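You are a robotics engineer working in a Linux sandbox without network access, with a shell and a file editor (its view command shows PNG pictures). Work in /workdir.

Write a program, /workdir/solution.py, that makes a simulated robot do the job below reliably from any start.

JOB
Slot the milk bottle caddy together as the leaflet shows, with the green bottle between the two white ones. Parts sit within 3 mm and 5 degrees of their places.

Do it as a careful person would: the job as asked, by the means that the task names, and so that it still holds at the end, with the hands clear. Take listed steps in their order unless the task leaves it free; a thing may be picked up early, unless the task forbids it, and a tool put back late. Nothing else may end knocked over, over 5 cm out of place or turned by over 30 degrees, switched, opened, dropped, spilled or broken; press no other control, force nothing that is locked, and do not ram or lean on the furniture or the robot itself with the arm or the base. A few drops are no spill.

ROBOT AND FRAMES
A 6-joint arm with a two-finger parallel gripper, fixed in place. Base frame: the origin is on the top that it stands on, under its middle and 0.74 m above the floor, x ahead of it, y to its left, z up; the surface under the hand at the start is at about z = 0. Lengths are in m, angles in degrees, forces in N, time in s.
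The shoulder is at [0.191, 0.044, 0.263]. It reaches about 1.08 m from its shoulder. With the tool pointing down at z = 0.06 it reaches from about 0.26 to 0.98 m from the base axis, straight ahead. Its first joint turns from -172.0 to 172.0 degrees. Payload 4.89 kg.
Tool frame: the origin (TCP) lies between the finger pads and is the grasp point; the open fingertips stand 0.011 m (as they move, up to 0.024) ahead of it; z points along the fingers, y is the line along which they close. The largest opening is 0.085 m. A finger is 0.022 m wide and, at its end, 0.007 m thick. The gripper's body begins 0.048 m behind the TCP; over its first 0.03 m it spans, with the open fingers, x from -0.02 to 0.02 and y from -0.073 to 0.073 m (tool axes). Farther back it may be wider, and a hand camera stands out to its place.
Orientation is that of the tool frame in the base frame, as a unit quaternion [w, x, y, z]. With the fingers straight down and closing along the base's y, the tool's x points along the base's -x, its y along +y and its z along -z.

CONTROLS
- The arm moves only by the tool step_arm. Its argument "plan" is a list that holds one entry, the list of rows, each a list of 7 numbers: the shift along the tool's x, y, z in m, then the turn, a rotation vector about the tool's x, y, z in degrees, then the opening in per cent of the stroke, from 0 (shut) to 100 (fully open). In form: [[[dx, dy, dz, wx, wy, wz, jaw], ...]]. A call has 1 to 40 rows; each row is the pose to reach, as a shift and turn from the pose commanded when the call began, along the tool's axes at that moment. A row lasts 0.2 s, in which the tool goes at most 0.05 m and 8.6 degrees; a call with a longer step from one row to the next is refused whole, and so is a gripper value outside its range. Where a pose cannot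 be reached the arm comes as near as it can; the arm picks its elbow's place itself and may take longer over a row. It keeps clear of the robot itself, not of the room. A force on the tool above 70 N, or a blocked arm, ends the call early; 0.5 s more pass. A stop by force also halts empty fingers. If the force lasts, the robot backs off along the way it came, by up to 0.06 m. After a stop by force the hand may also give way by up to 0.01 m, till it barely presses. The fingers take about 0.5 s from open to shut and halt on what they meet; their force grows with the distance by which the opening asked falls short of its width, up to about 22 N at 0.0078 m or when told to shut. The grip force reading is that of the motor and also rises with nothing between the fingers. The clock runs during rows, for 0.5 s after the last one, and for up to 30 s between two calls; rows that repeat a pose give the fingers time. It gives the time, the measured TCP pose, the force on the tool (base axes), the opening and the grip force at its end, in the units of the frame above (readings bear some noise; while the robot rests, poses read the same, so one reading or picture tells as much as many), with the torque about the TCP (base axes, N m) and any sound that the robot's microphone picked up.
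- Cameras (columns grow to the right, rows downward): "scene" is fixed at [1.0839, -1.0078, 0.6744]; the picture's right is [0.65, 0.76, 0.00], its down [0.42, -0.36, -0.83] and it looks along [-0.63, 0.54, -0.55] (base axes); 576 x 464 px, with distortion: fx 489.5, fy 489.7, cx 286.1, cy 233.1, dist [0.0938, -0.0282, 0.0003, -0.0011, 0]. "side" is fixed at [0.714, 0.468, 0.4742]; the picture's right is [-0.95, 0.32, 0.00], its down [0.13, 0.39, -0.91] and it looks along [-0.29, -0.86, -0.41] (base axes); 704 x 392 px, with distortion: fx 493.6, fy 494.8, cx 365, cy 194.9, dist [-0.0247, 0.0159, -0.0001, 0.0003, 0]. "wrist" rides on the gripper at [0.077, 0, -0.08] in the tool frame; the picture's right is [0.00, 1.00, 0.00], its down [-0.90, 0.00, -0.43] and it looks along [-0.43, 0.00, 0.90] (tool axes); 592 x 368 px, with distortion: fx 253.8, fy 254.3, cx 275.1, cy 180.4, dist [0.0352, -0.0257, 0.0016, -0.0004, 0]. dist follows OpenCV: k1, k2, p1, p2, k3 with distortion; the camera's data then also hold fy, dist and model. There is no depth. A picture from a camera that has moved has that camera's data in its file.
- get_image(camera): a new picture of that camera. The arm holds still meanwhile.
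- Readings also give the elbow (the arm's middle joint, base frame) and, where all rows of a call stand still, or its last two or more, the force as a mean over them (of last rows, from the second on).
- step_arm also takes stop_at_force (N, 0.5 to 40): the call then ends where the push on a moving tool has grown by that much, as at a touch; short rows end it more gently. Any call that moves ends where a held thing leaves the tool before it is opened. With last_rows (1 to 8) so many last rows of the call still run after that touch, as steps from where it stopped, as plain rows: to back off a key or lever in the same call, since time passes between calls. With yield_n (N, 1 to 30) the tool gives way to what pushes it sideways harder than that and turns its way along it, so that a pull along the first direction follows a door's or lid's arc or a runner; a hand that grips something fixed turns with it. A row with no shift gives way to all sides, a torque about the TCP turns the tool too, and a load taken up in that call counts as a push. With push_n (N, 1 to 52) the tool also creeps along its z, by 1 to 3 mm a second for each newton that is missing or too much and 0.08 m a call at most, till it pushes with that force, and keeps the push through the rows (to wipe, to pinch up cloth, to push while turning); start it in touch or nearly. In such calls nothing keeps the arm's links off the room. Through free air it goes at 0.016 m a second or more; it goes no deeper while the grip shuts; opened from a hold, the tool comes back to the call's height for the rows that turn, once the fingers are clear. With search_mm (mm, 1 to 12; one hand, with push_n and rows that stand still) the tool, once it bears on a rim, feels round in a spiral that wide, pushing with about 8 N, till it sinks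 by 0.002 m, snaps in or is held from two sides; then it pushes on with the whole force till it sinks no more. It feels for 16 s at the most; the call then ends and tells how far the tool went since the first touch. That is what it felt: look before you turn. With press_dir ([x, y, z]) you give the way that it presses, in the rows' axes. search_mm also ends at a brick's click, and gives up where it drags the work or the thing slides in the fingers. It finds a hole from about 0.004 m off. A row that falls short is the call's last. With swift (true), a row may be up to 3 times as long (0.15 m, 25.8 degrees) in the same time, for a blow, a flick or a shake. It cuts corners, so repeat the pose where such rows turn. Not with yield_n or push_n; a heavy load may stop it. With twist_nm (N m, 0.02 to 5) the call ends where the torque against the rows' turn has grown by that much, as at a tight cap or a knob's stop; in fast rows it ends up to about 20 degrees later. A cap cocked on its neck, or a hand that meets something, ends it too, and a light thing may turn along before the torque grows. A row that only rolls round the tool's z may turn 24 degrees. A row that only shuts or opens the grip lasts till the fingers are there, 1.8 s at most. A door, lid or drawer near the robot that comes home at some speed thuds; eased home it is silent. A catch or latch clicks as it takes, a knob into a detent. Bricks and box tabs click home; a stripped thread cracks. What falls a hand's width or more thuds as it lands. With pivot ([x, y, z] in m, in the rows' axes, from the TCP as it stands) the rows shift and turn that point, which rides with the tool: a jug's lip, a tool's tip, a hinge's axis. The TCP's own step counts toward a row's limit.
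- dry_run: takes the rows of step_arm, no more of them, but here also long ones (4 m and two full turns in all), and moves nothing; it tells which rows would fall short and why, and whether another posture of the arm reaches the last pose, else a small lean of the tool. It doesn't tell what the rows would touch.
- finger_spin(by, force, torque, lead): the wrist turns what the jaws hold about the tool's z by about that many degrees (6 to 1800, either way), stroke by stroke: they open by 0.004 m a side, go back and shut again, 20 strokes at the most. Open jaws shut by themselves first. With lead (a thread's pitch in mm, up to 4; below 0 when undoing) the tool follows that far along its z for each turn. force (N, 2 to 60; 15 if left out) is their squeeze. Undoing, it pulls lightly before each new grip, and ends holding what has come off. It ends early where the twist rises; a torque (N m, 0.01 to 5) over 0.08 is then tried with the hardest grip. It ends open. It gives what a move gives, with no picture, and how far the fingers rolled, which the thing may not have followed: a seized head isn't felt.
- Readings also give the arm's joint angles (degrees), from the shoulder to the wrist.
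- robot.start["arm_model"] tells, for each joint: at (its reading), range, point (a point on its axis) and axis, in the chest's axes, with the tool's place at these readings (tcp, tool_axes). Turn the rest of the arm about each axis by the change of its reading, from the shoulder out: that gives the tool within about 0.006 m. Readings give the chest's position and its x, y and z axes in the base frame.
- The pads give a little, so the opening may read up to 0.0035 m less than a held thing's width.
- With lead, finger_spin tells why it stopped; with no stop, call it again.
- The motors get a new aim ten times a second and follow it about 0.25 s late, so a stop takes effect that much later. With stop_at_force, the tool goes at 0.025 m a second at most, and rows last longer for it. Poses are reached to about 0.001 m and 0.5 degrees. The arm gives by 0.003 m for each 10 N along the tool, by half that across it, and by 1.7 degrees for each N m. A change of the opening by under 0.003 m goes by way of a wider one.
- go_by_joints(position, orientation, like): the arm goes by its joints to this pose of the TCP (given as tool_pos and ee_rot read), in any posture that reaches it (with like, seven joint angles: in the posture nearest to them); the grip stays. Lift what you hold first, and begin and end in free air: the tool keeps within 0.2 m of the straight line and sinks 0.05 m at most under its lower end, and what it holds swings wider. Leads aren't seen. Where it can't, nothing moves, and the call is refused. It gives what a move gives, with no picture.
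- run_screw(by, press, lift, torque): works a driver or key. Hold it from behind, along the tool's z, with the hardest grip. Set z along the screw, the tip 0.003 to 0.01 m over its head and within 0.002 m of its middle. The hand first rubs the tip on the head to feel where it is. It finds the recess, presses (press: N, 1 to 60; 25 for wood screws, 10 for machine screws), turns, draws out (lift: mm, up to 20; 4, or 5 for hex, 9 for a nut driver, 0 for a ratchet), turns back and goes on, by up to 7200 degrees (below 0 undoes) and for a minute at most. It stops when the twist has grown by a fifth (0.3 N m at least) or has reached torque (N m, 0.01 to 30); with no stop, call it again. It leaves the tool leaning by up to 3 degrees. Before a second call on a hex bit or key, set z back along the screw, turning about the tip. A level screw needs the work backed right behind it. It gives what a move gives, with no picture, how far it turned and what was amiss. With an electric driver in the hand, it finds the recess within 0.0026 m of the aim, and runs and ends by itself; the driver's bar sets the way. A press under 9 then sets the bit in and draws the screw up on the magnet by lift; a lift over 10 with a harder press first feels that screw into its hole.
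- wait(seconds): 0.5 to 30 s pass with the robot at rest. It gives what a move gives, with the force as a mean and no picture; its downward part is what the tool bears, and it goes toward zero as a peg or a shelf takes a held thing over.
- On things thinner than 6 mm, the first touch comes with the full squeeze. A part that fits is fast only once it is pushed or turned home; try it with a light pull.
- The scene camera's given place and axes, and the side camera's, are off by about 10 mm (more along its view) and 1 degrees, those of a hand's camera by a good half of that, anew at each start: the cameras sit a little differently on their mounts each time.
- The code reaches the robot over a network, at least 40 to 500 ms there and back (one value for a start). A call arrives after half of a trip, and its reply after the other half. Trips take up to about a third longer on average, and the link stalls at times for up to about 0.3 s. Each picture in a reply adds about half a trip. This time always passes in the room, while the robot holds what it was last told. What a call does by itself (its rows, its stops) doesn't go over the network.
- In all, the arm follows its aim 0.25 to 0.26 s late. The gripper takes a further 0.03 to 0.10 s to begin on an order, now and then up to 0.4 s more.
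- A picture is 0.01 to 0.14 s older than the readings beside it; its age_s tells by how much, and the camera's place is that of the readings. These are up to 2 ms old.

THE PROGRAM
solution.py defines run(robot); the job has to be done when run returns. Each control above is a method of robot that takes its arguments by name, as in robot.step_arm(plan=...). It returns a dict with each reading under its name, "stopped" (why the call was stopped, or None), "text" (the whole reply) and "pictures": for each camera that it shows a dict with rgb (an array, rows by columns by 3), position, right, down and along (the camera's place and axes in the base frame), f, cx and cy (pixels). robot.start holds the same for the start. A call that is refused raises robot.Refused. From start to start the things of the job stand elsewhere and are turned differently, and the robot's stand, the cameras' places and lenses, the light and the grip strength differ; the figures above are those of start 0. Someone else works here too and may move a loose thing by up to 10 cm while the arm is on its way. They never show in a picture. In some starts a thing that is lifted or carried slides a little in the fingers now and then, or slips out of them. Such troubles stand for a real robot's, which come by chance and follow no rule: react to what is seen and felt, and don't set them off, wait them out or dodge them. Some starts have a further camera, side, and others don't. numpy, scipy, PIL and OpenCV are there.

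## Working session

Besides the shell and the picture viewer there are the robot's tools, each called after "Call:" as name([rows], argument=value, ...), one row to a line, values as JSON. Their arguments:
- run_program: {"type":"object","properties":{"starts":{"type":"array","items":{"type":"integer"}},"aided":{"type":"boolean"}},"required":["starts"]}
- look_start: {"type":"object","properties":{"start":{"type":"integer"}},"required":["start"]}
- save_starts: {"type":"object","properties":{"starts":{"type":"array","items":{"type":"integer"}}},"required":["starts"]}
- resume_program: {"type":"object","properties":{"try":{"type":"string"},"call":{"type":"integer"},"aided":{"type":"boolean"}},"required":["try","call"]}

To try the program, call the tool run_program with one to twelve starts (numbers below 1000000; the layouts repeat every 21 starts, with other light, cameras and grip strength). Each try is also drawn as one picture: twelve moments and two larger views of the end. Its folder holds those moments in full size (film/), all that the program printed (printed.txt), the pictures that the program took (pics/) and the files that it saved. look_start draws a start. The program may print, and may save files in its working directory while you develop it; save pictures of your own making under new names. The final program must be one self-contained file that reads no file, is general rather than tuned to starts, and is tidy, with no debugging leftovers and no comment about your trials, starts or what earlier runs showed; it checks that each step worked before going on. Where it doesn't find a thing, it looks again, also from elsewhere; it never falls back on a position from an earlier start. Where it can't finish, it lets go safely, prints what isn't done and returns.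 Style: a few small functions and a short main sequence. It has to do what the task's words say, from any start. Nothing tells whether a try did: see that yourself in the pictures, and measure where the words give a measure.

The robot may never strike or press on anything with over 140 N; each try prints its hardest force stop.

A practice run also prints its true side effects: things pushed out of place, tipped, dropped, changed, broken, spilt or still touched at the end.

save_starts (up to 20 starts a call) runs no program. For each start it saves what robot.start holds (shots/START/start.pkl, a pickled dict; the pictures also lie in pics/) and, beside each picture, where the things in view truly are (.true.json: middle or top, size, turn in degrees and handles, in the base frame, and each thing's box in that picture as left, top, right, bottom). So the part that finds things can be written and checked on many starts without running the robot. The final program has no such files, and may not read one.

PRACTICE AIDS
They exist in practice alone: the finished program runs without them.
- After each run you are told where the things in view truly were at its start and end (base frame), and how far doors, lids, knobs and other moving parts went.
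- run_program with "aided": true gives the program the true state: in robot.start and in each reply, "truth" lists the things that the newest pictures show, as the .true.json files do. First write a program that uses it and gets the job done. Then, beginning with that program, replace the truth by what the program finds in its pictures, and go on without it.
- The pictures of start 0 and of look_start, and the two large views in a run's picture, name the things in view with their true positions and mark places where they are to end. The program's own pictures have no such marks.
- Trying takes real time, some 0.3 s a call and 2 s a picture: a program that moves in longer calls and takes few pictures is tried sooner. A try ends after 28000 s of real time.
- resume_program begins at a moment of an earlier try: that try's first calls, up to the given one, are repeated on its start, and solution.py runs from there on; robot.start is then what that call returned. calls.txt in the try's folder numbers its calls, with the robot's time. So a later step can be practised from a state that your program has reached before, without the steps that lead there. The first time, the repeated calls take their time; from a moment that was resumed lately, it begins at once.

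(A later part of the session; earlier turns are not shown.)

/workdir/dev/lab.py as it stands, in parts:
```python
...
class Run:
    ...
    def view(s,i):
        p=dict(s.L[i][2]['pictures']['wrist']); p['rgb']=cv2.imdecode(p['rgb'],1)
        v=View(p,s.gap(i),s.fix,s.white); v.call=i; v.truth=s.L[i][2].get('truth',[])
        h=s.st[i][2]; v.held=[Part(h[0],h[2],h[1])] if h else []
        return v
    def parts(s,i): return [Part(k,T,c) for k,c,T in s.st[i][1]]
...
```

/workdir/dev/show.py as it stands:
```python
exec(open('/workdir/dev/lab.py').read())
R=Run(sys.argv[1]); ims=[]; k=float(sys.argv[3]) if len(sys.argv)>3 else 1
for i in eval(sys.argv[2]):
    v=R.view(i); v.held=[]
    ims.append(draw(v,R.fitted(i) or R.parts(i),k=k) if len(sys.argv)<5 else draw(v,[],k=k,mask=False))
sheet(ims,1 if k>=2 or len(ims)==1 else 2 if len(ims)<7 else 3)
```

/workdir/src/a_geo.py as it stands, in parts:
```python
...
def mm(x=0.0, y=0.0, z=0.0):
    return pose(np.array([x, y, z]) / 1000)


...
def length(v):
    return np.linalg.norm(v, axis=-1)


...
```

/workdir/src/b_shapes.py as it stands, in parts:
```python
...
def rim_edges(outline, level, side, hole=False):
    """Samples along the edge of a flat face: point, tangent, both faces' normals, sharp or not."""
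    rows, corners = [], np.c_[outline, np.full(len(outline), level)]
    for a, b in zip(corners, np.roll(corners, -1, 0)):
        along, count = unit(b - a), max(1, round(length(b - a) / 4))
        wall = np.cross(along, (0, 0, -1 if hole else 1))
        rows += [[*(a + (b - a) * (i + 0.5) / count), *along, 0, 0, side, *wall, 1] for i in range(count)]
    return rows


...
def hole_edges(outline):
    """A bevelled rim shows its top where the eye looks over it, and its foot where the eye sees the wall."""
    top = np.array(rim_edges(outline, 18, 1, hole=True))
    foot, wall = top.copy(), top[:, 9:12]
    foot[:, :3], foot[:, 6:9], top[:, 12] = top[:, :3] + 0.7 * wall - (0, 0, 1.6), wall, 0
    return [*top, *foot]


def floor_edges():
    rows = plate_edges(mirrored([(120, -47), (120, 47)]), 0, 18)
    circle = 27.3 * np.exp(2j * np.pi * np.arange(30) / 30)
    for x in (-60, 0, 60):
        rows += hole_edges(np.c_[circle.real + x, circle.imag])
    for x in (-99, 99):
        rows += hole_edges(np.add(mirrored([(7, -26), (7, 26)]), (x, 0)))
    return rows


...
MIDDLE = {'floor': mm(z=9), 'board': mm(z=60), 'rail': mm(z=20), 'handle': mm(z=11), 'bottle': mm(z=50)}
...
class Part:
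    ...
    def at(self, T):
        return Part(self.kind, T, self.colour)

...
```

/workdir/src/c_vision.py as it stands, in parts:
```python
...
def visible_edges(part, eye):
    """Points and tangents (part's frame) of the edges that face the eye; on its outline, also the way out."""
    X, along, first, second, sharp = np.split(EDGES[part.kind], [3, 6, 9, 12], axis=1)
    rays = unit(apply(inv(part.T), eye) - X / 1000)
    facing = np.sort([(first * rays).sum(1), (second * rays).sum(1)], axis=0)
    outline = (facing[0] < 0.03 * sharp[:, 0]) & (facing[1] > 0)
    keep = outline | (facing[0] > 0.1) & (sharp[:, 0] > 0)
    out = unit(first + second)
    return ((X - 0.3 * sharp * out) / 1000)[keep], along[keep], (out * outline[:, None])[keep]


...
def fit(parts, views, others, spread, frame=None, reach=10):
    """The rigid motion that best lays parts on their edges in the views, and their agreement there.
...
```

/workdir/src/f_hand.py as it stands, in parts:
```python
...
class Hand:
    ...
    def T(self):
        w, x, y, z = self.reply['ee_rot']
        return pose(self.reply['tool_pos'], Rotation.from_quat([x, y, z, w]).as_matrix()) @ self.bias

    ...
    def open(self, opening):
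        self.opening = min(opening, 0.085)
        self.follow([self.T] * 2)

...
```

```bash
cd /workdir/runs; cat 009_start0/trace.txt | cut -c1-200; echo; cut -c1-170 009_start7/trace.txt | grep -v "plan ->"
```

```text
[25 44] measure_camera -> True fix [  4.3   4.9 -10.2] leaflets 1
[25 44] survey -> ['floor[ 384.3 -414.9    8.9]', 'board[ 361.5 -822.9    9.4]', 'board[ 346.5 -696.    10.4]', 'rail[397.7 -15.8  24. ]', 'rail[394.5 -74.9  23.9]', 'bottle[ 496.  -742.3   53.6]', 'b
[25 44] pick ==== walnut floor
[30 66] refit -> 0.64 d[ 0.2  0.2 -0. ] r0.2 floor err [ 0.5 -0.7 -0.1] yaw 0.4 tilt 0.1/0
[35 72] settle 5 [ 0.5 -0.   0.4]
[36 75] feel left [ 0.5 -0.4  0.4] r [ 0.  0. -0.] gap 0.0287
[38 76] refit_held -> 0.56 d[ 0.7 -0.2 -0. ] r0.4 floor err [ 0.8 -0.9 -0. ] yaw 0.4 tilt 0.2/0 gap 0.0126
[39 82] feel left [-0.3 -0.2 -0.3] r [ 0.2  0.  -0. ] gap 0.0121
[58 114] refit_caddy -> 0.65 d[ 1.1 -0.6  0.1] r0.1 floor err [ 0.2 -1.   0. ] yaw 0.4 tilt 0.0/0
[58 114] plan -> board cost inf g[0] stage False
[58 114] plan -> board cost inf g[0] stage False
[58 114] plan -> board cost inf g[0] stage False
[58 114] let_go 

[25 50] measure_camera -> True fix [  5.    4.1 -10.6] leaflets 1
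[25 50] survey -> ['floor[ 364.5 -418.4    9.1]', 'board[ 370.6 -785.3    9.6]', 'board[ 358.1 -657.8   10. ]', 'rail[398.7  -2.   24.4]', 'rail[393.4 -61.8  23.9]', 'bot
[25 50] pick ==== walnut board
[30 73] refit -> 0.76 d[-0.2  0.1 -0.5] r0.2 board err [ 0.9 -0.  -0.4] yaw -0.3 tilt 89.9/90
[31 76] settle 1 [ 0.2  0.1 -1.2]
[32 79] feel left [-0.8  0.6  0.1] r [ 0.  -0.1  0. ] gap 0.0519
[34 81] refit_held -> 0.58 d[-0.5 -0.3  0.6] r0.3 board err [ 0.8 -0.5 -0.4] yaw 0.3 tilt 90.1/90 gap 0.0359
[39 92] refit_held -> 0.48 d[-0.  -0.   0.1] r0.1 board err [ 0.6 -0.5 -0.2] yaw -0.2 tilt 89.6/90 gap 0.0359
[39 92] refit_caddy -> 0.81 d[-0.1 -0.  -0.4] r0.1 floor err [ 0.4 -0.4 -0.3] yaw 0.3 tilt 0.0/0
[41 94] refit_held -> 0.46 d[0.  0.1 0.1] r0.0 board err [ 0.9  0.4 -0.2] yaw 0.2 tilt 90.2/90 gap 0.0359
[41 94] refit_caddy -> 0.80 d[ 0.4  0.1 -0. ] r0.0 floor err [ 0.8 -0.3 -0.3] yaw 0.3 tilt 0.0/0
[43 97] settle 2 [-0.1  0.4 -0.3]
[44 100] feel left [ 1.4 -0.7  3.9] r [-0.  0.  0.] gap 0.0359
[46 104] pick ==== walnut board
[51 111] refit -> 0.57 d[1.  0.4 0.1] r0.2 board err [ 1.3  0.3 -0.2] yaw 0.4 tilt 90.1/90
[53 114] settle 2 [ 0.2 -0.1  0.5]
[54 118] feel left [ 0.1 -0.4 -0.7] r [ 0. -0. -0.] gap 0.0522
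[56 120] refit_held -> 0.48 d[-0.1  0.   0.2] r0.2 board err [ 1.5 -0.6 -0.3] yaw -0.5 tilt 90.2/90 gap 0.0359
[62 133] refit_held -> 0.72 d[ 0.   0.1 -0.2] r0.7 board err [ 0.8 -0.2 -0.1] yaw 0.0 tilt 0.9/0 gap 0.0359
[62 133] refit_caddy -> 0.75 d[-0.7 -0.2 -0.2] r0.1 floor err [ 0.  -0.5 -0.5] yaw 0.4 tilt 0.0/0
[64 135] refit_held -> 0.66 d[0.1 0.1 0.1] r0.1 board err [ 1.  -0.1  0.5] yaw -0.5 tilt 0.1/0 gap 0.0359
[64 135] refit_caddy -> 0.63 d[ 0.  -0.3  0. ] r0.0 floor err [ 0.1 -0.7 -0.5] yaw 0.4 tilt 0.0/0
[65 137] settle 1 [ 0.1  0.2  0.1  0.1  0.3 -0. ]
[66 140] feel left [-0.2 -1.3  4.7] r [-0.2  0.1 -0.3] gap 0.0359
[71 146] refit_caddy -> 0.47 d[ 0.2 -0.3 -0. ] r0.2 floor err [ 1.3 -0.1 -0.5] yaw 0.2 tilt 0.0/0
[71 146] refit -> 0.64 d[ 0.3 -0.4 -0.1] r0.3 board err [ 0.7 -0.7 -0.5] yaw 0.4 tilt 0.2/0
[71 146] pick ==== walnut board
[76 157] refit -> 0.74 d[-0.3  0.2  0.1] r0.4 board err [ 0.4 -0.4 -0.3] yaw -0.4 tilt 89.8/90
[77 159] settle 1 [-0.2  0.1  1.5]
[78 162] feel left [ 0.6 -0.1 -0.8] r [-0.  0. -0.] gap 0.052
[80 164] refit_held -> 0.56 d[ 0.3 -0.1  0.5] r0.3 board err [ 0.7 -0.6 -0.3] yaw -0.5 tilt 90.0/90 gap 0.036
[87 183] refit_held -> 0.57 d[-0.2 -0.3 -4.3] r4.6 board err [ 0.6 -0.9 -0.4] yaw 0.4 tilt 85.7/86 gap 0.036
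[87 183] refit_caddy -> 0.78 d[0.  0.7 0. ] r0.2 floor err [ 1.3  0.6 -0.4] yaw 0.4 tilt 0.0/0
[89 185] refit_held -> 0.46 d[ 0.2  0.4 -0.2] r0.4 board err [ 0.6  0.2 -0.1] yaw 0.3 tilt 90.1/90 gap 0.036
[89 185] refit_caddy -> 0.67 d[-0.2 -0.3  0. ] r0.1 floor err [ 1.1  0.4 -0.4] yaw 0.5 tilt 0.0/0
[90 187] settle 1 [-0.   0.2  0.6]
[91 190] feel left [ 0.9 -1.1  4.2] r [ 0.   0.3 -0. ] gap 0.036
[93 194] pick ==== walnut board
[98 201] refit -> 0.57 d[ 1.1 -0.6  0.4] r0.3 board err [1.  0.1 0. ] yaw 0.4 tilt 89.7/90
[104 209] settle 6 [ 0.3  0.4 -0.1]
[105 212] feel left [ 0.4 -0.8  0.9] r [ 0.1 -0.1 -0. ] gap 0.052
[107 214] refit_held -> 0.53 d[-0.7 -0.7  0.1] r0.4 board err [ 0.4  0.  -0.1] yaw 0.2 tilt 89.7/90 gap 0.0358
[108 217]    stop stopped in row 4: the held thing left the tool; the commanded pose is now the measured one [0.2, -0.3, -0.2]
[108 217] let_go 
[110 221] search walnut board
[116 231] search -> board err [ 0.7  0.  -0.4] yaw -0.3 tilt 89.2/90
[116 231] pick ==== walnut board
[121 243] refit -> 0.61 d[-0.   0.1  0.2] r0.5 board err [ 0.7  0.1 -0.3] yaw -0.3 tilt 89.7/90
[129 253] settle 8 [ 0.2  0.7 -0.2]
[130 256] feel left [ 0.4 -0.6  0.6] r [ 0.  0. -0.] gap 0.0525
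[132 258] refit_held -> 0.54 d[-0.4 -0.4  0.1] r0.2 board err [ 0.8 -0.3 -0.1] yaw -0.4 tilt 89.6/90 gap 0.0359
[138 269] refit_held -> 0.63 d[-0.1  0.1  0. ] r0.2 board err [ 0.7 -0.5 -0.2] yaw 0.3 tilt 0.3/0 gap 0.0359
[138 269] refit_caddy -> 0.71 d[0.6 0.2 0.1] r0.0 floor err [ 1.7  0.5 -0.3] yaw 0.4 tilt 0.0/0
[140 272] refit_held -> 0.58 d[-0.  -0.1 -0.1] r0.2 board err [ 1.1 -0.1 -0.2] yaw 0.3 tilt 0.5/0 gap 0.0359
[140 272] refit_caddy -> 0.62 d[-0.4 -0.2  0. ] r0.0 floor err [ 1.3  0.3 -0.3] yaw 0.4 tilt 0.0/0
[142 275] settle 2 [ 0.2 -0.3 -1.3  0.2 -0.3 -1.4]
[143 278] feel left [-0.4 -0.8  4.8] r [ 0.2  0.  -0.1] gap 0.0359
[148 284] refit_caddy -> 0.46 d[-0.1  0.2  0. ] r0.2 floor err [ 1.2  0.5 -0.3] yaw 0.2 tilt 0.0/0
[148 284] refit -> 0.60 d[-0.4 -0.4  0.4] r0.3 board err [0.8 0.4 0.1] yaw 0.1 tilt 0.2/0
[148 284] pick ==== white rail
[153 295] refit -> 0.65 d[0.6 0.4 0.3] r0.2 rail err [1.1 0.6 0.1] yaw 0.2 tilt 0.3/0
[156 300] settle 3 [-0.2 -0.4  0.4]
[157 303] feel left [-0.7  0.2 -0.9] r [-0.1  0.1  0. ] gap 0.024
[159 304] refit_held -> 0.48 d[ 0.1  0.  -0. ] r0.2 rail err [ 1.4  0.1 -0.3] yaw 0.4 tilt 0.1/0 gap 0.0083
[166 317] refit_held -> 0.34 d[-0.2  0.1  0.7] r0.1 rail err [1.4 0.4 0.6] yaw 0.1 tilt 0.3/0 gap 0.0083
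[166 317] refit_caddy -> 0.59 d[ 0.1 -0.4  0.1] r0.2 floor err [ 1.3  0.1 -0.2] yaw 0.4 tilt 0.0/0
[168 320] refit_held -> 0.37 d[-0.1  0.   1.1] r0.1 rail err [0.6 1.  1.3] yaw -0.4 tilt 0.2/0 gap 0.0083
[168 320] refit_caddy -> 0.63 d[-0.3 -0.1  0. ] r0.1 floor err [ 1.   0.  -0.2] yaw 0.5 tilt 0.0/0
[176 330] settle 8 [-0.6 -0.2  0.  -0.2 -0.3  0.8]
[177 336] feel left [-0.2 -0.6  6.6] r [-0.2  0.1 -0. ] gap 0.0083
[182 343] refit_caddy -> 0.61 d[-0.2 -0.4 -0.1] r0.1 floor err [ 0.9  0.6 -0.4] yaw 0.4 tilt 0.0/0
[182 343] refit -> 0.64 d[ 0.1 -0.4 -0.5] r0.5 rail err [ 1.3  0.2 -0.9] yaw -0.5 tilt 0.5/0
[182 343] pick ==== white rail
[187 352] refit -> 0.54 d[ 0.5  0.3 -0.8] r0.7 rail err [ 1.2  0.3 -0.3] yaw 0.2 tilt 0.5/0
[190 357] settle 3 [ 0.1 -0.5  0.1]
[191 360] feel left [-1.3  0.1  0.1] r [ 0.  0. -0.] gap 0.024
[193 362] refit_held -> 0.57 d[ 0.1 -0.1 -0. ] r0.1 rail err [ 1.2 -0.6 -1. ] yaw 0.4 tilt 0.7/1 gap 0.0082
[198 371] refit_held -> 0.24 d[-0.5  0.3 -2.3] r0.4 rail err [ 1.   0.  14.1] yaw 0.7 tilt 0.1/3 gap 0.0082
[198 371] refit_caddy -> 0.56 d[ 0.1 -0.2 -0. ] r0.0 floor err [ 1.   0.5 -0.4] yaw 0.4 tilt 0.0/0
[200 373] refit_held -> 0.30 d[-0.4  0.3 -3.1] r0.4 rail err [ 1.3  0.4 10.8] yaw -0.1 tilt 0.2/3 gap 0.0082
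[200 373] refit_caddy -> 0.61 d[-0.2  0.1  0. ] r0.1 floor err [ 0.8  0.6 -0.4] yaw 0.3 tilt 0.0/0
[204 379] settle 4 [-0.5 -0.1  0.8 -0.2 -0.2  0.1]
[205 384] feel left [ 1.1  0.3 14.7] r [-0.1  0.1 -0.1] gap 0.0082
[208 387] refit_held -> 0.40 d[-0.1  0.  -0.4] r0.1 rail err [0.9 0.8 9.2] yaw 0.4 tilt 0.1/1 gap 0.0082
[208 387] refit_caddy -> 0.57 d[ 0.  -0.6 -0. ] r0.2 floor err [-0.2  0.  -0.4] yaw 0.5 tilt 0.0/0
[213 394] settle 5 [ 0.3 -0.4 -0.2 -0.2 -0.3 -0.7]
[214 399] feel left [ 0.   1.2 14.1] r [-0.  0. -0.] gap 0.0082
[217 402] refit_held -> 0.42 d[-0.1 -0.  -0.3] r0.1 rail err [0.2 0.8 9.7] yaw -0.1 tilt 0.3/0 gap 0.0082
[217 402] refit_caddy -> 0.57 d[-0.2 -0.4  0. ] r0.1 floor err [ 0.6 -0.3 -0.4] yaw 0.4 tilt 0.0/0
[219 405] settle 2 [ 0.3  0.1  0.5  0.   0.2 -0.3]
[220 410] feel left [-0.5 -1.  14. ] r [-0.2  0.   0.1] gap 0.0082
[223 413] refit_held -> 0.43 d[ 0.  -0.  -0.7] r0.1 rail err [0.3 1.3 9. ] yaw 0.5 tilt 0.2/0 gap 0.0082
[223 413] refit_caddy -> 0.58 d[0.  0.3 0. ] r0.1 floor err [ 0.6 -0.1 -0.4] yaw 0.6 tilt 0.0/0
[227 418] settle 4 [ 0.2 -0.5 -0.5  0.1 -0.5 -0. ]
[228 423] feel left [-0.2  1.4 13.1] r [ 0.2 -0.  -0. ] gap 0.0082
[231 426] refit_held -> 0.43 d[ 0.1 -0.  -0.8] r0.1 rail err [0.4 1.  7.3] yaw -0.5 tilt 0.2/0 gap 0.0082
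[231 426] refit_caddy -> 0.59 d[-0.2 -0.7  0. ] r0.1 floor err [ 0.5  0.2 -0.4] yaw -0.4 tilt 0.0/0
[233 430] settle 2 [ 0.2 -0.3 -0.3  0.1 -0.3 -0.1]
[234 433] feel left [-1.7 -1.7 24.9] r [-0.1  0.2 -0.1] gap 0.0082
[237 436] refit_held -> 0.33 d[ 0.   0.1 -0.8] r0.4 rail err [ 0.6 -0.3  7.8] yaw 0.5 tilt 0.4/5 gap 0.0082
[237 436] refit_caddy -> 0.48 d[ 0.8  1.2 -0. ] r0.2 floor err [ 1.2 -0.6 -0.4] yaw 0.8 tilt 0.0/0
[244 445] settle 7 [ 0.1 -0.  -0.8  0.  -0.  -0.7]
[245 450] feel left [-0.1  0.3 11.6] r [-0.  0. -0.] gap 0.0082
[248 454] refit_held -> 0.39 d[ 0.1 -0.   0.5] r0.1 rail err [0.8 1.1 7.1] yaw -0.0 tilt 0.3/1 gap 0.0082
[248 454] refit_caddy -> 0.54 d[ 0.2 -0.4  0. ] r0.1 floor err [ 0.4  0.1 -0.4] yaw -0.1 tilt 0.0/0
[250 457] settle 2 [-0.2  0.  -0.9  0.2 -0.1 -1.1]
[251 462] feel left [-0.1  0.1 11.9] r [-0.  -0.  -0.1] gap 0.0082
[254 465] refit_held -> 0.41 d[ 0. -0. -0.] r0.0 rail err [0.6 0.9 7.3] yaw -0.1 tilt 0.3/0 gap 0.0082
[254 465] refit_caddy -> 0.59 d[0.  1.4 0. ] r0.0 floor err [ 0.5  0.4 -0.4] yaw -0.1 tilt 0.0/0
[255 467] settle 1 [-0.   0.1 -1.   0.3  0.1  0.2]
[256 470] feel left [ 0.2 -0.  31.3] r [ 0.3  0.1 -0.2] gap 0.0082
[259 473] refit_held -> 0.40 d[-0.  -0.  -0.2] r0.0 rail err [0.9 0.5 6.4] yaw -0.2 tilt 0.2/0 gap 0.0082
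[259 473] refit_caddy -> 0.59 d[-0.  0.  0.] r0.0 floor err [ 0.4  0.5 -0.4] yaw -0.1 tilt 0.0/0
[266 482] settle 7 [ 0.6  0.1 -0.1  0.4  0.2 -0. ]
[267 486] feel left [-0.9 -0.4 24.6] r [-0.4 -0.4  0.2] gap 0.0082
[270 488] refit_held -> 0.38 d[-0.1  0.1 -0.7] r0.4 rail err [1.  0.2 6.3] yaw -0.5 tilt 0.4/4 gap 0.0082
[270 488] refit_caddy -> 0.51 d[0.5 2.  0. ] r0.1 floor err [ 1.9 -0.5 -0.3] yaw -0.0 tilt 0.0/0
[277 497] settle 7 [ 0.4 -0.5 -0.2 -0.5 -0.3  0.4]
[278 500] feel left [-0.  -0.4 40.4] r [-0.1 -0.1  0. ] gap 0.0082
[279 501] let_go 
[284 512] settle 3 [0.2 0.2 1.4]
[285 514] feel left [-0.7 -0.3 21. ] r [ 0.1  0.1 -0. ] gap 0.0082
[287 518] search white rail
[293 529] search -> rail err [ 0.6 -0.2 -0.3] yaw 0.3 tilt 0.2/0
[293 529] pick ==== white rail
[298 541] refit -> 0.48 d[0.8 0.2 0.6] r0.3 rail err [ 1.4 -0.   0.3] yaw 0.2 tilt 0.2/0
[299 544] settle 1 [0.2 0.  0.1]
[300 547] feel left [-1.2  0.8 -0.2] r [0. 0. 0.] gap 0.0242
[302 548] refit_held -> 0.54 d[ 0.  0. -0.] r0.2 rail err [ 2.  -0.2  0.1] yaw 0.5 tilt 0.3/0 gap 0.0078
[307 558] refit_held -> 0.36 d[-0.1  0.   1. ] r0.1 rail err [0.6 1.2 1.3] yaw 0.1 tilt 0.1/0 gap 0.0078
[307 558] refit_caddy -> 0.57 d[-0.9 -0.1 -0. ] r0.2 floor err [ 1.   0.4 -0.4] yaw -0.3 tilt 0.0/0
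[309 561] refit_held -> 0.44 d[-0.1 -0.   1.1] r0.2 rail err [1.2 0.9 2.3] yaw -0.4 tilt 0.1/0 gap 0.0078
[309 561] refit_caddy -> 0.60 d[-0.3  0.2  0. ] r0.1 floor err [ 0.8  0.6 -0.4] yaw -0.1 tilt 0.0/0
[316 570] settle 7 [-0.5 -0.3 -1.1  0.  -0.4 -0.8]
[317 575] feel left [-0.6  0.6  6.8] r [-0.3  0.  -0.1] gap 0.0078
[322 581] refit_caddy -> 0.59 d[-0.5 -0.4  0.1] r0.2 floor err [ 0.3  0.1 -0.3] yaw 0.0 tilt 0.0/0
[322 581] refit -> 0.65 d[-0.3 -0.6  0.7] r0.2 rail err [0.7 0.2 0.4] yaw 0.1 tilt 0.2/0
[322 581] pick ==== white bottle
[327 592] refit -> 0.51 d[-0.3 -0.   0.1] r0.2 bottle err [0.5 0.4 0.1] yaw 0.0 tilt 0.1/0
[332 599] settle 5 [-0.1  0.6 -0.1]
[333 602] feel left [-0.1 -0.5  0.2] r [-0.  0. -0.] gap 0.0511
[335 604] refit_held -> 0.47 d[-0.2  0.2  0.1] r0.0 bottle err [ 0.2 -0.3  0.5] yaw 0.0 tilt 0.2/0 gap 0.0346
[340 612] refit_held -> 0.60 d[-0.1  0.   0.1] r0.2 bottle err [0.6 0.3 0.6] yaw 0.0 tilt 0.1/0 gap 0.0346
[340 612] refit_caddy -> 0.57 d[0.2 0.2 0.1] r0.1 floor err [ 0.5  0.4 -0.2] yaw -0.0 tilt 0.0/0
[342 616] refit_held -> 0.50 d[ 0.  -0.1  0.5] r0.2 bottle err [0.7 0.2 1.1] yaw 0.0 tilt 0.3/0 gap 0.0346
[342 616] refit_caddy -> 0.61 d[-0.3 -0.1  0. ] r0.0 floor err [ 0.2  0.2 -0.2] yaw -0.1 tilt 0.0/0
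[345 620] settle 3 [-0.1 -0.3  0.2]
[346 624] feel left [ 0.2 -0.5  5.5] r [0.1 0.1 0. ] gap 0.0346
[351 630] refit_caddy -> 0.56 d[0.2 0.  0.1] r0.0 floor err [ 0.4  0.2 -0.1] yaw -0.0 tilt 0.0/0
[351 630] refit -> 0.64 d[ 0.  -0.1  0.3] r0.1 bottle err [0.9 0.2 0.2] yaw 0.0 tilt 0.1/0
[351 630] pick ==== white bottle
[356 639] refit -> 0.53 d[-0.4  0.1  0.5] r0.3 bottle err [0.3 0.5 0.5] yaw 0.0 tilt 0.2/0
[361 646] settle 5 [-0.  -0.4  0.5]
[362 649] feel left [-1.2  0.2  1.1] r [-0. -0. -0.] gap 0.0514
[364 651] refit_held -> 0.47 d[-0.4  0.2  0. ] r0.1 bottle err [ 0.1 -0.2  0.5] yaw 0.0 tilt 0.2/0 gap 0.0343
[369 659] refit_held -> 0.57 d[-0.3 -0.4  0.3] r0.1 bottle err [ 0.9 -0.3  0.9] yaw 0.0 tilt 0.1/0 gap 0.0341
[369 659] refit_caddy -> 0.55 d[ 0.3 -0.1 -0.1] r0.1 floor err [ 0.8  0.1 -0.2] yaw 0.1 tilt 0.0/0
[371 663] refit_held -> 0.59 d[ 0.1  0.  -0.1] r0.0 bottle err [-0.1 -0.1  1. ] yaw 0.0 tilt 0.1/0 gap 0.0341
[371 663] refit_caddy -> 0.57 d[-0.5 -0.  -0. ] r0.1 floor err [ 0.2  0.1 -0.2] yaw 0.0 tilt 0.0/0
[375 668] settle 4 [-0.   0.6 -0.4]
[376 672] feel left [-0.5 -1.7  5.3] r [-0.1 -0.1  0. ] gap 0.0341
[382 680] refit_caddy -> 0.56 d[0.2 0.3 0. ] r0.1 floor err [ 0.4  0.4 -0.1] yaw -0.0 tilt 0.0/0
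[382 680] refit -> 0.60 d[-0.2 -0.3 -0. ] r0.2 bottle err [ 0.7  0.  -0.1] yaw 0.0 tilt 0.2/0
[382 680] pick ==== green bottle
[388 691] refit -> 0.67 d[-0.3  0.3  1.2] r0.1 bottle err [ 0.8 -0.   0.9] yaw 0.0 tilt 0.2/0
[390 694] settle 2 [ 0.1  0.2 -0.9]
[391 698] feel left [ 0.2 -0.4 -0.2] r [ 0.1 -0.1  0. ] gap 0.0512
[393 700] refit_held -> 0.63 d[-0.3  0.   0. ] r0.1 bottle err [ 1.  -0.4  0.9] yaw 0.0 tilt 0.3/0 gap 0.0344
[400 712] refit_held -> 0.61 d[-0.2  0.1  0.2] r0.1 bottle err [0.4 0.2 0.6] yaw 0.0 tilt 0.1/0 gap 0.0344
[400 712] refit_caddy -> 0.53 d[-0.1 -0.1  0.1] r0.0 floor err [ 0.3  0.2 -0. ] yaw -0.0 tilt 0.0/0
[402 716] refit_held -> 0.60 d[-0.  -0.   0.2] r0.1 bottle err [ 0.5 -0.2  0.8] yaw 0.0 tilt 0.1/0 gap 0.0344
[402 716] refit_caddy -> 0.43 d[0.1 0.1 0. ] r0.1 floor err [ 0.5  0.4 -0. ] yaw 0.0 tilt 0.0/0
[403 718] settle 1 [-0.2  0.  -0.3]
[404 721] feel left [0.1 0.  4.8] r [ 0.  0. -0.] gap 0.0344
[409 727] refit_caddy -> 0.55 d[ 0.1 -0.3  0.1] r0.0 floor err [0.6 0.1 0.1] yaw 0.0 tilt 0.1/0
[409 727] refit -> 0.65 d[0.7 0.5 0.6] r0.1 bottle err [1.2 0.6 0.7] yaw 0.0 tilt 0.1/0
[409 727] pick ==== oak handle
[415 737] refit -> 0.52 d[ 0.7  0.9 -1.2] r0.5 handle err [ 1.3  0.4 -1.1] yaw 0.4 tilt 0.4/0
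[419 743] settle 4 [ 0.3 -0.3  0.7]
[420 746] feel left [ 0.7  0.3 -0.7] r [-0. -0.  0.] gap 0.0295
[422 748] refit_held -> 0.37 d[0. 0. 0.] r0.2 handle err [ 1.3 -0.5 -1.3] yaw -0.6 tilt 0.3/0 gap 0.0121
[428 758] refit_held -> 0.35 d[-0.   0.   0.7] r0.1 handle err [ 0.3  0.  -0.6] yaw -0.1 tilt 0.1/0 gap 0.0121
[428 758] refit_caddy -> 0.50 d[ 0.1  0.1 -0.1] r0.1 floor err [0.7 0.2 0. ] yaw -0.1 tilt 0.1/0
[430 761] refit_held -> 0.33 d[-0.1  0.   0.7] r0.1 handle err [0.3 0.5 0.5] yaw -0.7 tilt 0.1/0 gap 0.0121
[430 761] refit_caddy -> 0.41 d[-0.5  0.1  0. ] r0.2 floor err [0.2 0.3 0. ] yaw 0.1 tilt 0.1/0
[432 764] settle 2 [-0.4 -0.   0.5  0.1 -0.2  0.7]
[433 768] feel left [ 0.2 -0.5  4.7] r [-0.  -0.  -0.1] gap 0.0121
[438 775] refit_caddy -> 0.59 d[ 0.3 -0.3  0. ] r0.1 floor err [0.6 0.  0. ] yaw 0.1 tilt 0.1/0
[438 775] refit -> 0.52 d[-0.1 -0.3 -0.5] r0.2 handle err [ 0.3 -0.3 -0.4] yaw 0.2 tilt 0.2/0
[438 775] check 
[442 783] refit_caddy -> 0.58 d[ 0.1  0.2 -0.1] r0.0 floor err [ 0.6  0.2 -0. ] yaw 0.1 tilt 0.1/0
[442 783] refit -> 0.67 d[0.2 0.4 0.2] r0.2 board err [1.2 0.8 0.1] yaw 0.1 tilt 0.3/0
[442 783] refit -> 0.57 d[-0.2 -0.1  0.1] r0.3 board err [ 0.8 -0.3  0.2] yaw 0.1 tilt 0.2/0
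[442 783] refit -> 0.65 d[-0.   0.2  0.1] r0.4 rail err [ 0.9 -0.3  0.1] yaw 0.1 tilt 0.4/0
[442 783] refit -> 0.43 d[-0.2 -0.4 -0.6] r0.1 rail err [ 1.   0.4 -0.7] yaw 0.1 tilt 0.2/0
[442 783] refit -> 0.64 d[ 0.3 -0.3  0.2] r0.4 bottle err [ 1.4 -0.1  0.2] yaw 0.0 tilt 0.3/0
[442 783] refit -> 0.74 d[-0.4 -0.5  0.3] r0.6 bottle err [ 0.6 -0.4  0.3] yaw 0.0 tilt 0.5/0
[442 783] refit -> 0.48 d[ 0.7  0.1 -0.3] r0.3 bottle err [ 1.3  0.2 -0.3] yaw 0.0 tilt 0.2/0
[442 783] refit -> 0.61 d[ 0.1 -0.6 -0.6] r0.3 handle err [ 0.5 -0.4 -0.7] yaw 0.1 tilt 0.3/0
```

View /workdir/runs/009_start7/film.png

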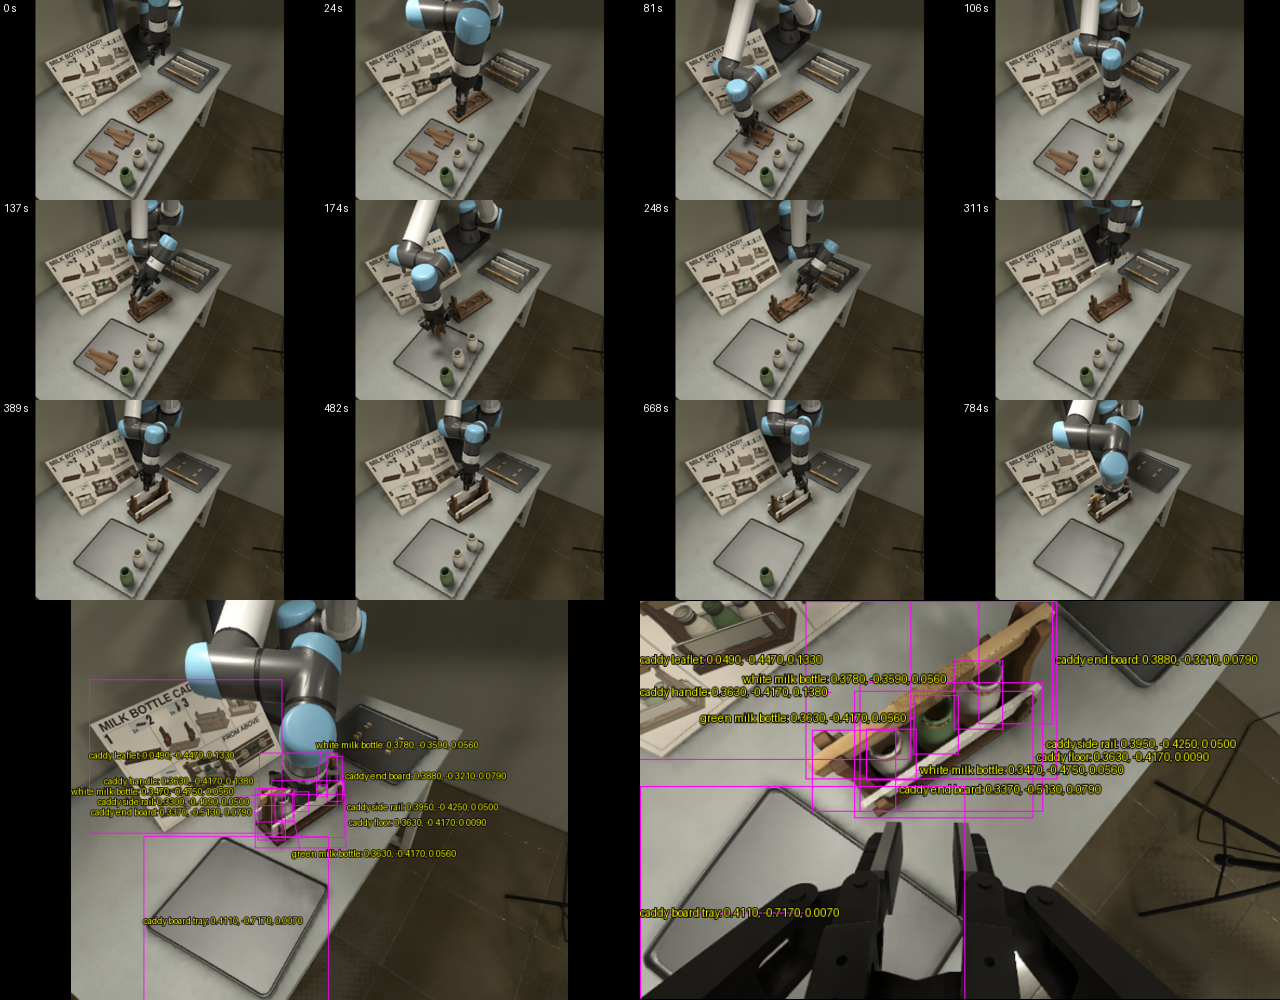

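```bash
cd /workdir; python3 dev/show.py 009_start7 "[166,168,193,196,198,200]" 1.2; cp /tmp/m1.png /tmp/m2.png; python3 dev/show.py 009_start0 "[14,16,20,50,52,54]" 1.1;  python3 - <<'E'
exec(open('/workdir/dev/lab.py').read())
R=Run('009_start0')
print(sorted(R.st))
for i in (30,58):
    for p in R.parts(i):
        if p.kind=='leaflet': print(i,p.T)
    print([t for t in R.L[i][2]['truth'] if 'leaf' in t['name']])
for i in R.st: print(i,[(t['centre'],t['yaw'],t['tilt']) for t in R.L[i][2]['truth'] if 'leaf' in t['name']])
E
```

```text
[3, 5, 7, 9, 11, 13, 15, 17, 19, 21, 23, 25, 28, 30, 38, 44, 46, 48, 50, 52, 54, 56, 58]
30 [[-0.14 -0.8  -0.58  0.3 ]
 [ 0.99 -0.11 -0.08 -0.42]
 [ 0.   -0.59  0.81  0.  ]
 [ 0.    0.    0.    1.  ]]
[{'name': 'caddy leaflet', 'centre': [0.176, -0.439, 0.143], 'size': [0.42, 0.193, 0.265], 'yaw': 98.0, 'tilt': 6, 'foot_top_z': [0.0, 0.285]}]
58 [[-0.14 -0.8  -0.58  0.3 ]
 [ 0.99 -0.11 -0.08 -0.42]
 [ 0.   -0.59  0.81  0.  ]
 [ 0.    0.    0.    1.  ]]
[{'name': 'caddy leaflet', 'centre': [0.2, -0.436, 0.142], 'size': [0.42, 0.193, 0.265], 'yaw': 97.0, 'tilt': 6, 'foot_top_z': [0.0, 0.283]}]
3 [([0.176, -0.439, 0.143], 98.0, 6)]
5 [([0.176, -0.439, 0.143], 98.0, 6)]
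7 [([0.176, -0.439, 0.143], 98.0, 6)]
9 [([0.176, -0.439, 0.143], 98.0, 6)]
11 [([0.176, -0.439, 0.143], 98.0, 6)]
13 [([0.176, -0.439, 0.143], 98.0, 6)]
15 []
17 []
19 [([0.176, -0.439, 0.143], 98.0, 6)]
21 [([0.176, -0.439, 0.143], 98.0, 6)]
23 [([0.176, -0.439, 0.143], 98.0, 6)]
25 [([0.176, -0.439, 0.143], 98.0, 6)]
28 [([0.176, -0.439, 0.143], 98.0, 6)]
30 [([0.176, -0.439, 0.143], 98.0, 6)]
38 [([0.176, -0.439, 0.142], 98.0, 6)]
44 []
46 []
48 [([0.2, -0.436, 0.142], 97.0, 6)]
50 [([0.2, -0.436, 0.142], 97.0, 6)]
52 [([0.2, -0.436, 0.142], 97.0, 6)]
54 [([0.2, -0.436, 0.142], 97.0, 6)]
56 [([0.2, -0.436, 0.142], 97.0, 6)]
58 [([0.2, -0.436, 0.142], 97.0, 6)]Traceback (most recent call last):
  File "/workdir/dev/show.py", line 4, in <module>
    v=R.view(i); v.held=[]
  File "<string>", line 55, in view
KeyError: 'wrist'
```

View /tmp/m2.png

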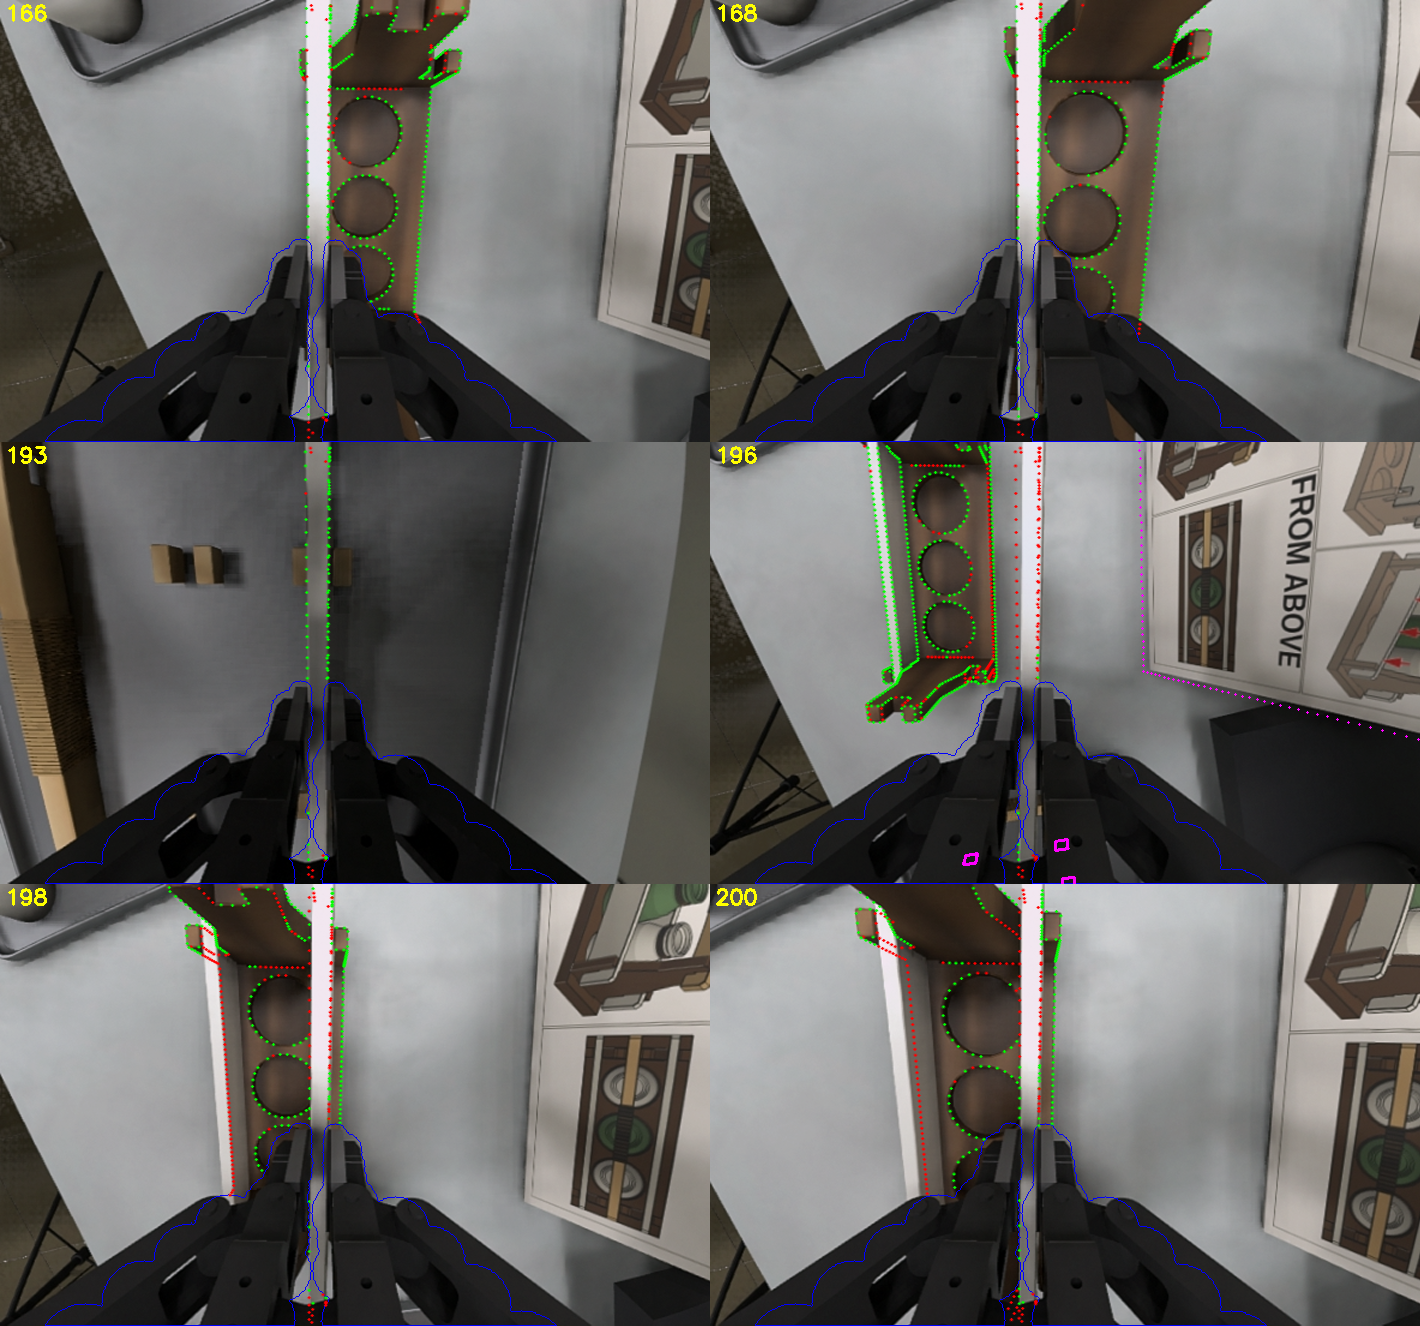

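View /workdir/runs/009_start0/film.png

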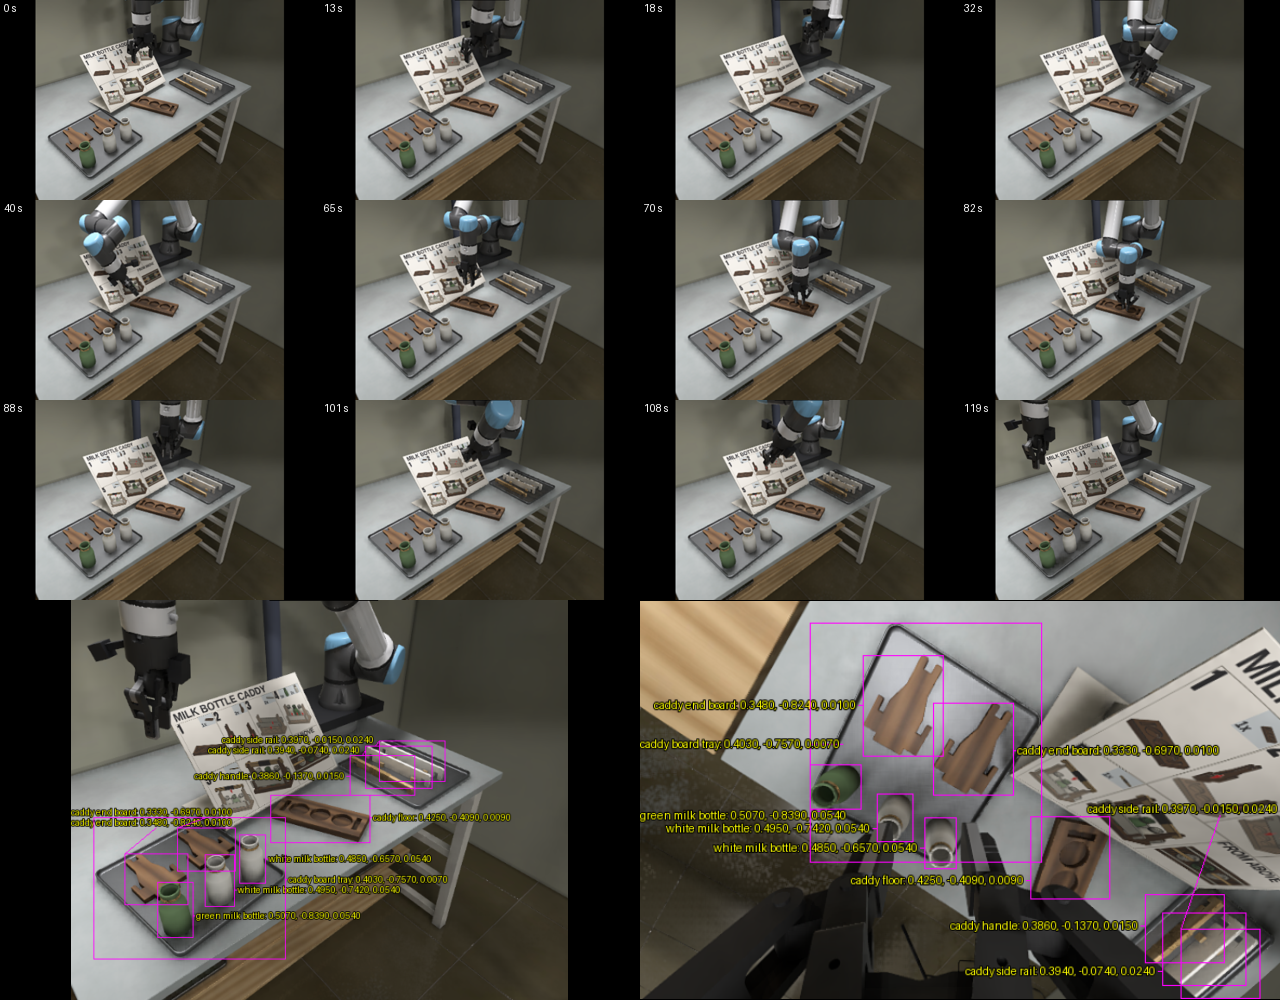

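```bash
cd /workdir; python3 - <<'E'
s=open('/workdir/src/c_vision.py').read()
def rep(a,b):
    global s
    assert a in s,a
    s=s.replace(a,b)
rep('''    outline = (facing[0] < 0.03 * sharp[:, 0]) & (facing[1] > 0)
    keep = outline | (facing[0] > 0.1) & (sharp[:, 0] > 0)
''','''    grazing = 0.1 * sharp[:, 0]
    outline = (facing[0] < grazing) & (facing[1] > grazing)
    keep = outline | (facing[0] > grazing) & (sharp[:, 0] == 1)
''')
open('/workdir/src/c_vision.py','w').write(s)
s=open('/workdir/src/b_shapes.py').read()
rep("top[:, :3] + 0.7 * wall - (0, 0, 1.6), wall, 0","top[:, :3] + 0.7 * wall - (0, 0, 1.6), wall, 0.5")
rep("27.3 * np.exp","27.2 * np.exp")
rep("both faces' normals, sharp or not.","both faces' normals, sharpness.")
open('/workdir/src/b_shapes.py','w').write(s)
E
cat > /tmp/h1.py <<'E'
exec(open('/workdir/dev/lab.py').read())
NAMES = {'floor': 'caddy floor', 'board': 'caddy end board', 'rail': 'caddy side rail', 'handle': 'caddy handle'}
def err(p,truth):
    c = (p.T @ (mm(z=73) if p.kind == 'board' else MIDDLE[p.kind]))[:3, 3]
    ts = [t for t in truth if t['name'] == NAMES.get(p.kind, f'{p.colour} milk bottle')]
    if not ts: return '-'
    t = min(ts, key=lambda t: length(c - t['centre']))
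    e=(c - t['centre']) * 1000
    return f"z{e[2]:5.1f} tilt {np.degrees(np.arccos(min(1, p.T[2, 2]))):4.1f}/{t['tilt']}"
R=Run(sys.argv[1])
for i,parts,calls,others,spread,frame,reach,m,s in R.fits:
    if frame is None or parts[0][0] not in sys.argv[2].split(','): continue
    p=Part(parts[0][0],parts[0][2],parts[0][1]); O=[Part(k,T,c) for k,c,T in others]; v=R.view(i); v.held=[]
    out=[f'{i} {p.kind} was {err(p,v.truth)}']
    for sp in eval(sys.argv[3]):
        m,s=fit([p],[v],O,sp,frame,16); out.append(f'{s:.2f} {err(p.at(m@p.T),v.truth)}')
    print(' | '.join(out))
E
python3 /tmp/h1.py 009_start7 rail,handle "[(1,.3,1,.3,.5,.3),(1.5,.3,8,.3,1,.3),(1.5,.3,8,.3,3,.3)]"
```

```text
159 rail was z -0.3 tilt  0.2/0 | 0.46 z -0.4 tilt  0.2/0 | 0.48 z -2.1 tilt  0.2/0 | 0.49 z -2.1 tilt  0.2/0
166 rail was z -0.1 tilt  0.3/0 | 0.28 z -0.0 tilt  0.3/0 | 0.32 z  1.4 tilt  0.3/0 | 0.32 z  1.4 tilt  0.3/0
168 rail was z  0.1 tilt  0.3/0 | 0.30 z  0.3 tilt  0.3/0 | 0.34 z  3.1 tilt  0.2/0 | 0.35 z  9.5 tilt  1.7/0
193 rail was z -1.0 tilt  0.8/1 | 0.54 z -1.0 tilt  0.7/1 | 0.54 z -1.3 tilt  0.7/1 | 0.54 z -1.4 tilt  0.7/1
198 rail was z 14.1 tilt  0.1/3 | 0.20 z 13.8 tilt  0.1/3 | 0.31 z  3.9 tilt  0.1/3 | 0.33 z  4.3 tilt  1.7/3
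200 rail was z 13.9 tilt  0.1/3 | 0.25 z 13.6 tilt  0.0/3 | 0.37 z  3.7 tilt  0.2/3 | 0.38 z  4.2 tilt  1.4/3
208 rail was z  9.6 tilt  0.1/1 | 0.40 z  9.5 tilt  0.1/1 | 0.42 z  8.5 tilt  0.1/1 | 0.42 z  8.3 tilt  0.2/1
217 rail was z 10.0 tilt  0.3/0 | 0.42 z 10.0 tilt  0.2/0 | 0.42 z  9.4 tilt  0.3/0 | 0.42 z  9.3 tilt  0.7/0
223 rail was z  9.7 tilt  0.2/0 | 0.43 z  9.6 tilt  0.2/0 | 0.44 z  8.0 tilt  0.2/0 | 0.43 z  8.0 tilt  0.3/0
231 rail was z  8.0 tilt  0.3/0 | 0.42 z  8.0 tilt  0.3/0 | 0.43 z  7.2 tilt  0.3/0 | 0.43 z  7.1 tilt  0.5/0
237 rail was z  8.6 tilt  0.2/5 | 0.33 z  8.5 tilt  0.2/5 | 0.34 z  6.9 tilt  0.4/5 | 0.40 z  5.6 tilt  1.9/5
248 rail was z  6.7 tilt  0.3/1 | 0.37 z  6.7 tilt  0.3/1 | 0.39 z  7.8 tilt  0.3/1 | 0.40 z  7.8 tilt  0.4/1
254 rail was z  7.4 tilt  0.3/0 | 0.40 z  7.3 tilt  0.3/0 | 0.40 z  7.3 tilt  0.3/0 | 0.40 z  7.3 tilt  0.3/0
259 rail was z  6.6 tilt  0.2/0 | 0.41 z  6.6 tilt  0.2/0 | 0.38 z  6.0 tilt  0.2/0 | 0.38 z  6.0 tilt  0.3/0
270 rail was z  7.1 tilt  0.2/4 | 0.39 z  7.0 tilt  0.3/4 | 0.40 z  5.2 tilt  0.4/4 | 0.39 z  5.5 tilt  1.9/4
302 rail was z  0.1 tilt  0.2/0 | 0.52 z -0.0 tilt  0.2/0 | 0.53 z -1.4 tilt  0.2/0 | 0.54 z -1.2 tilt  0.2/0
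307 rail was z  0.3 tilt  0.2/0 | 0.34 z  0.4 tilt  0.2/0 | 0.37 z  2.6 tilt  0.1/0 | 0.37 z  2.2 tilt  0.9/0
309 rail was z  1.2 tilt  0.1/0 | 0.39 z  1.4 tilt  0.1/0 | 0.44 z  3.7 tilt  0.0/0 | 0.43 z  3.3 tilt  0.8/0
422 handle was z -1.3 tilt  0.3/0 | 0.37 z -1.2 tilt  0.3/0 | 0.37 z -0.0 tilt  0.3/0 | 0.37 z -0.1 tilt  0.3/0
428 handle was z -1.3 tilt  0.1/0 | 0.35 z -1.2 tilt  0.1/0 | 0.37 z  0.4 tilt  0.1/0 | 0.36 z  0.4 tilt  0.2/0
430 handle was z -0.3 tilt  0.1/0 | 0.33 z -0.2 tilt  0.1/0 | 0.34 z  1.2 tilt  0.1/0 | 0.35 z  1.0 tilt  0.3/0
```

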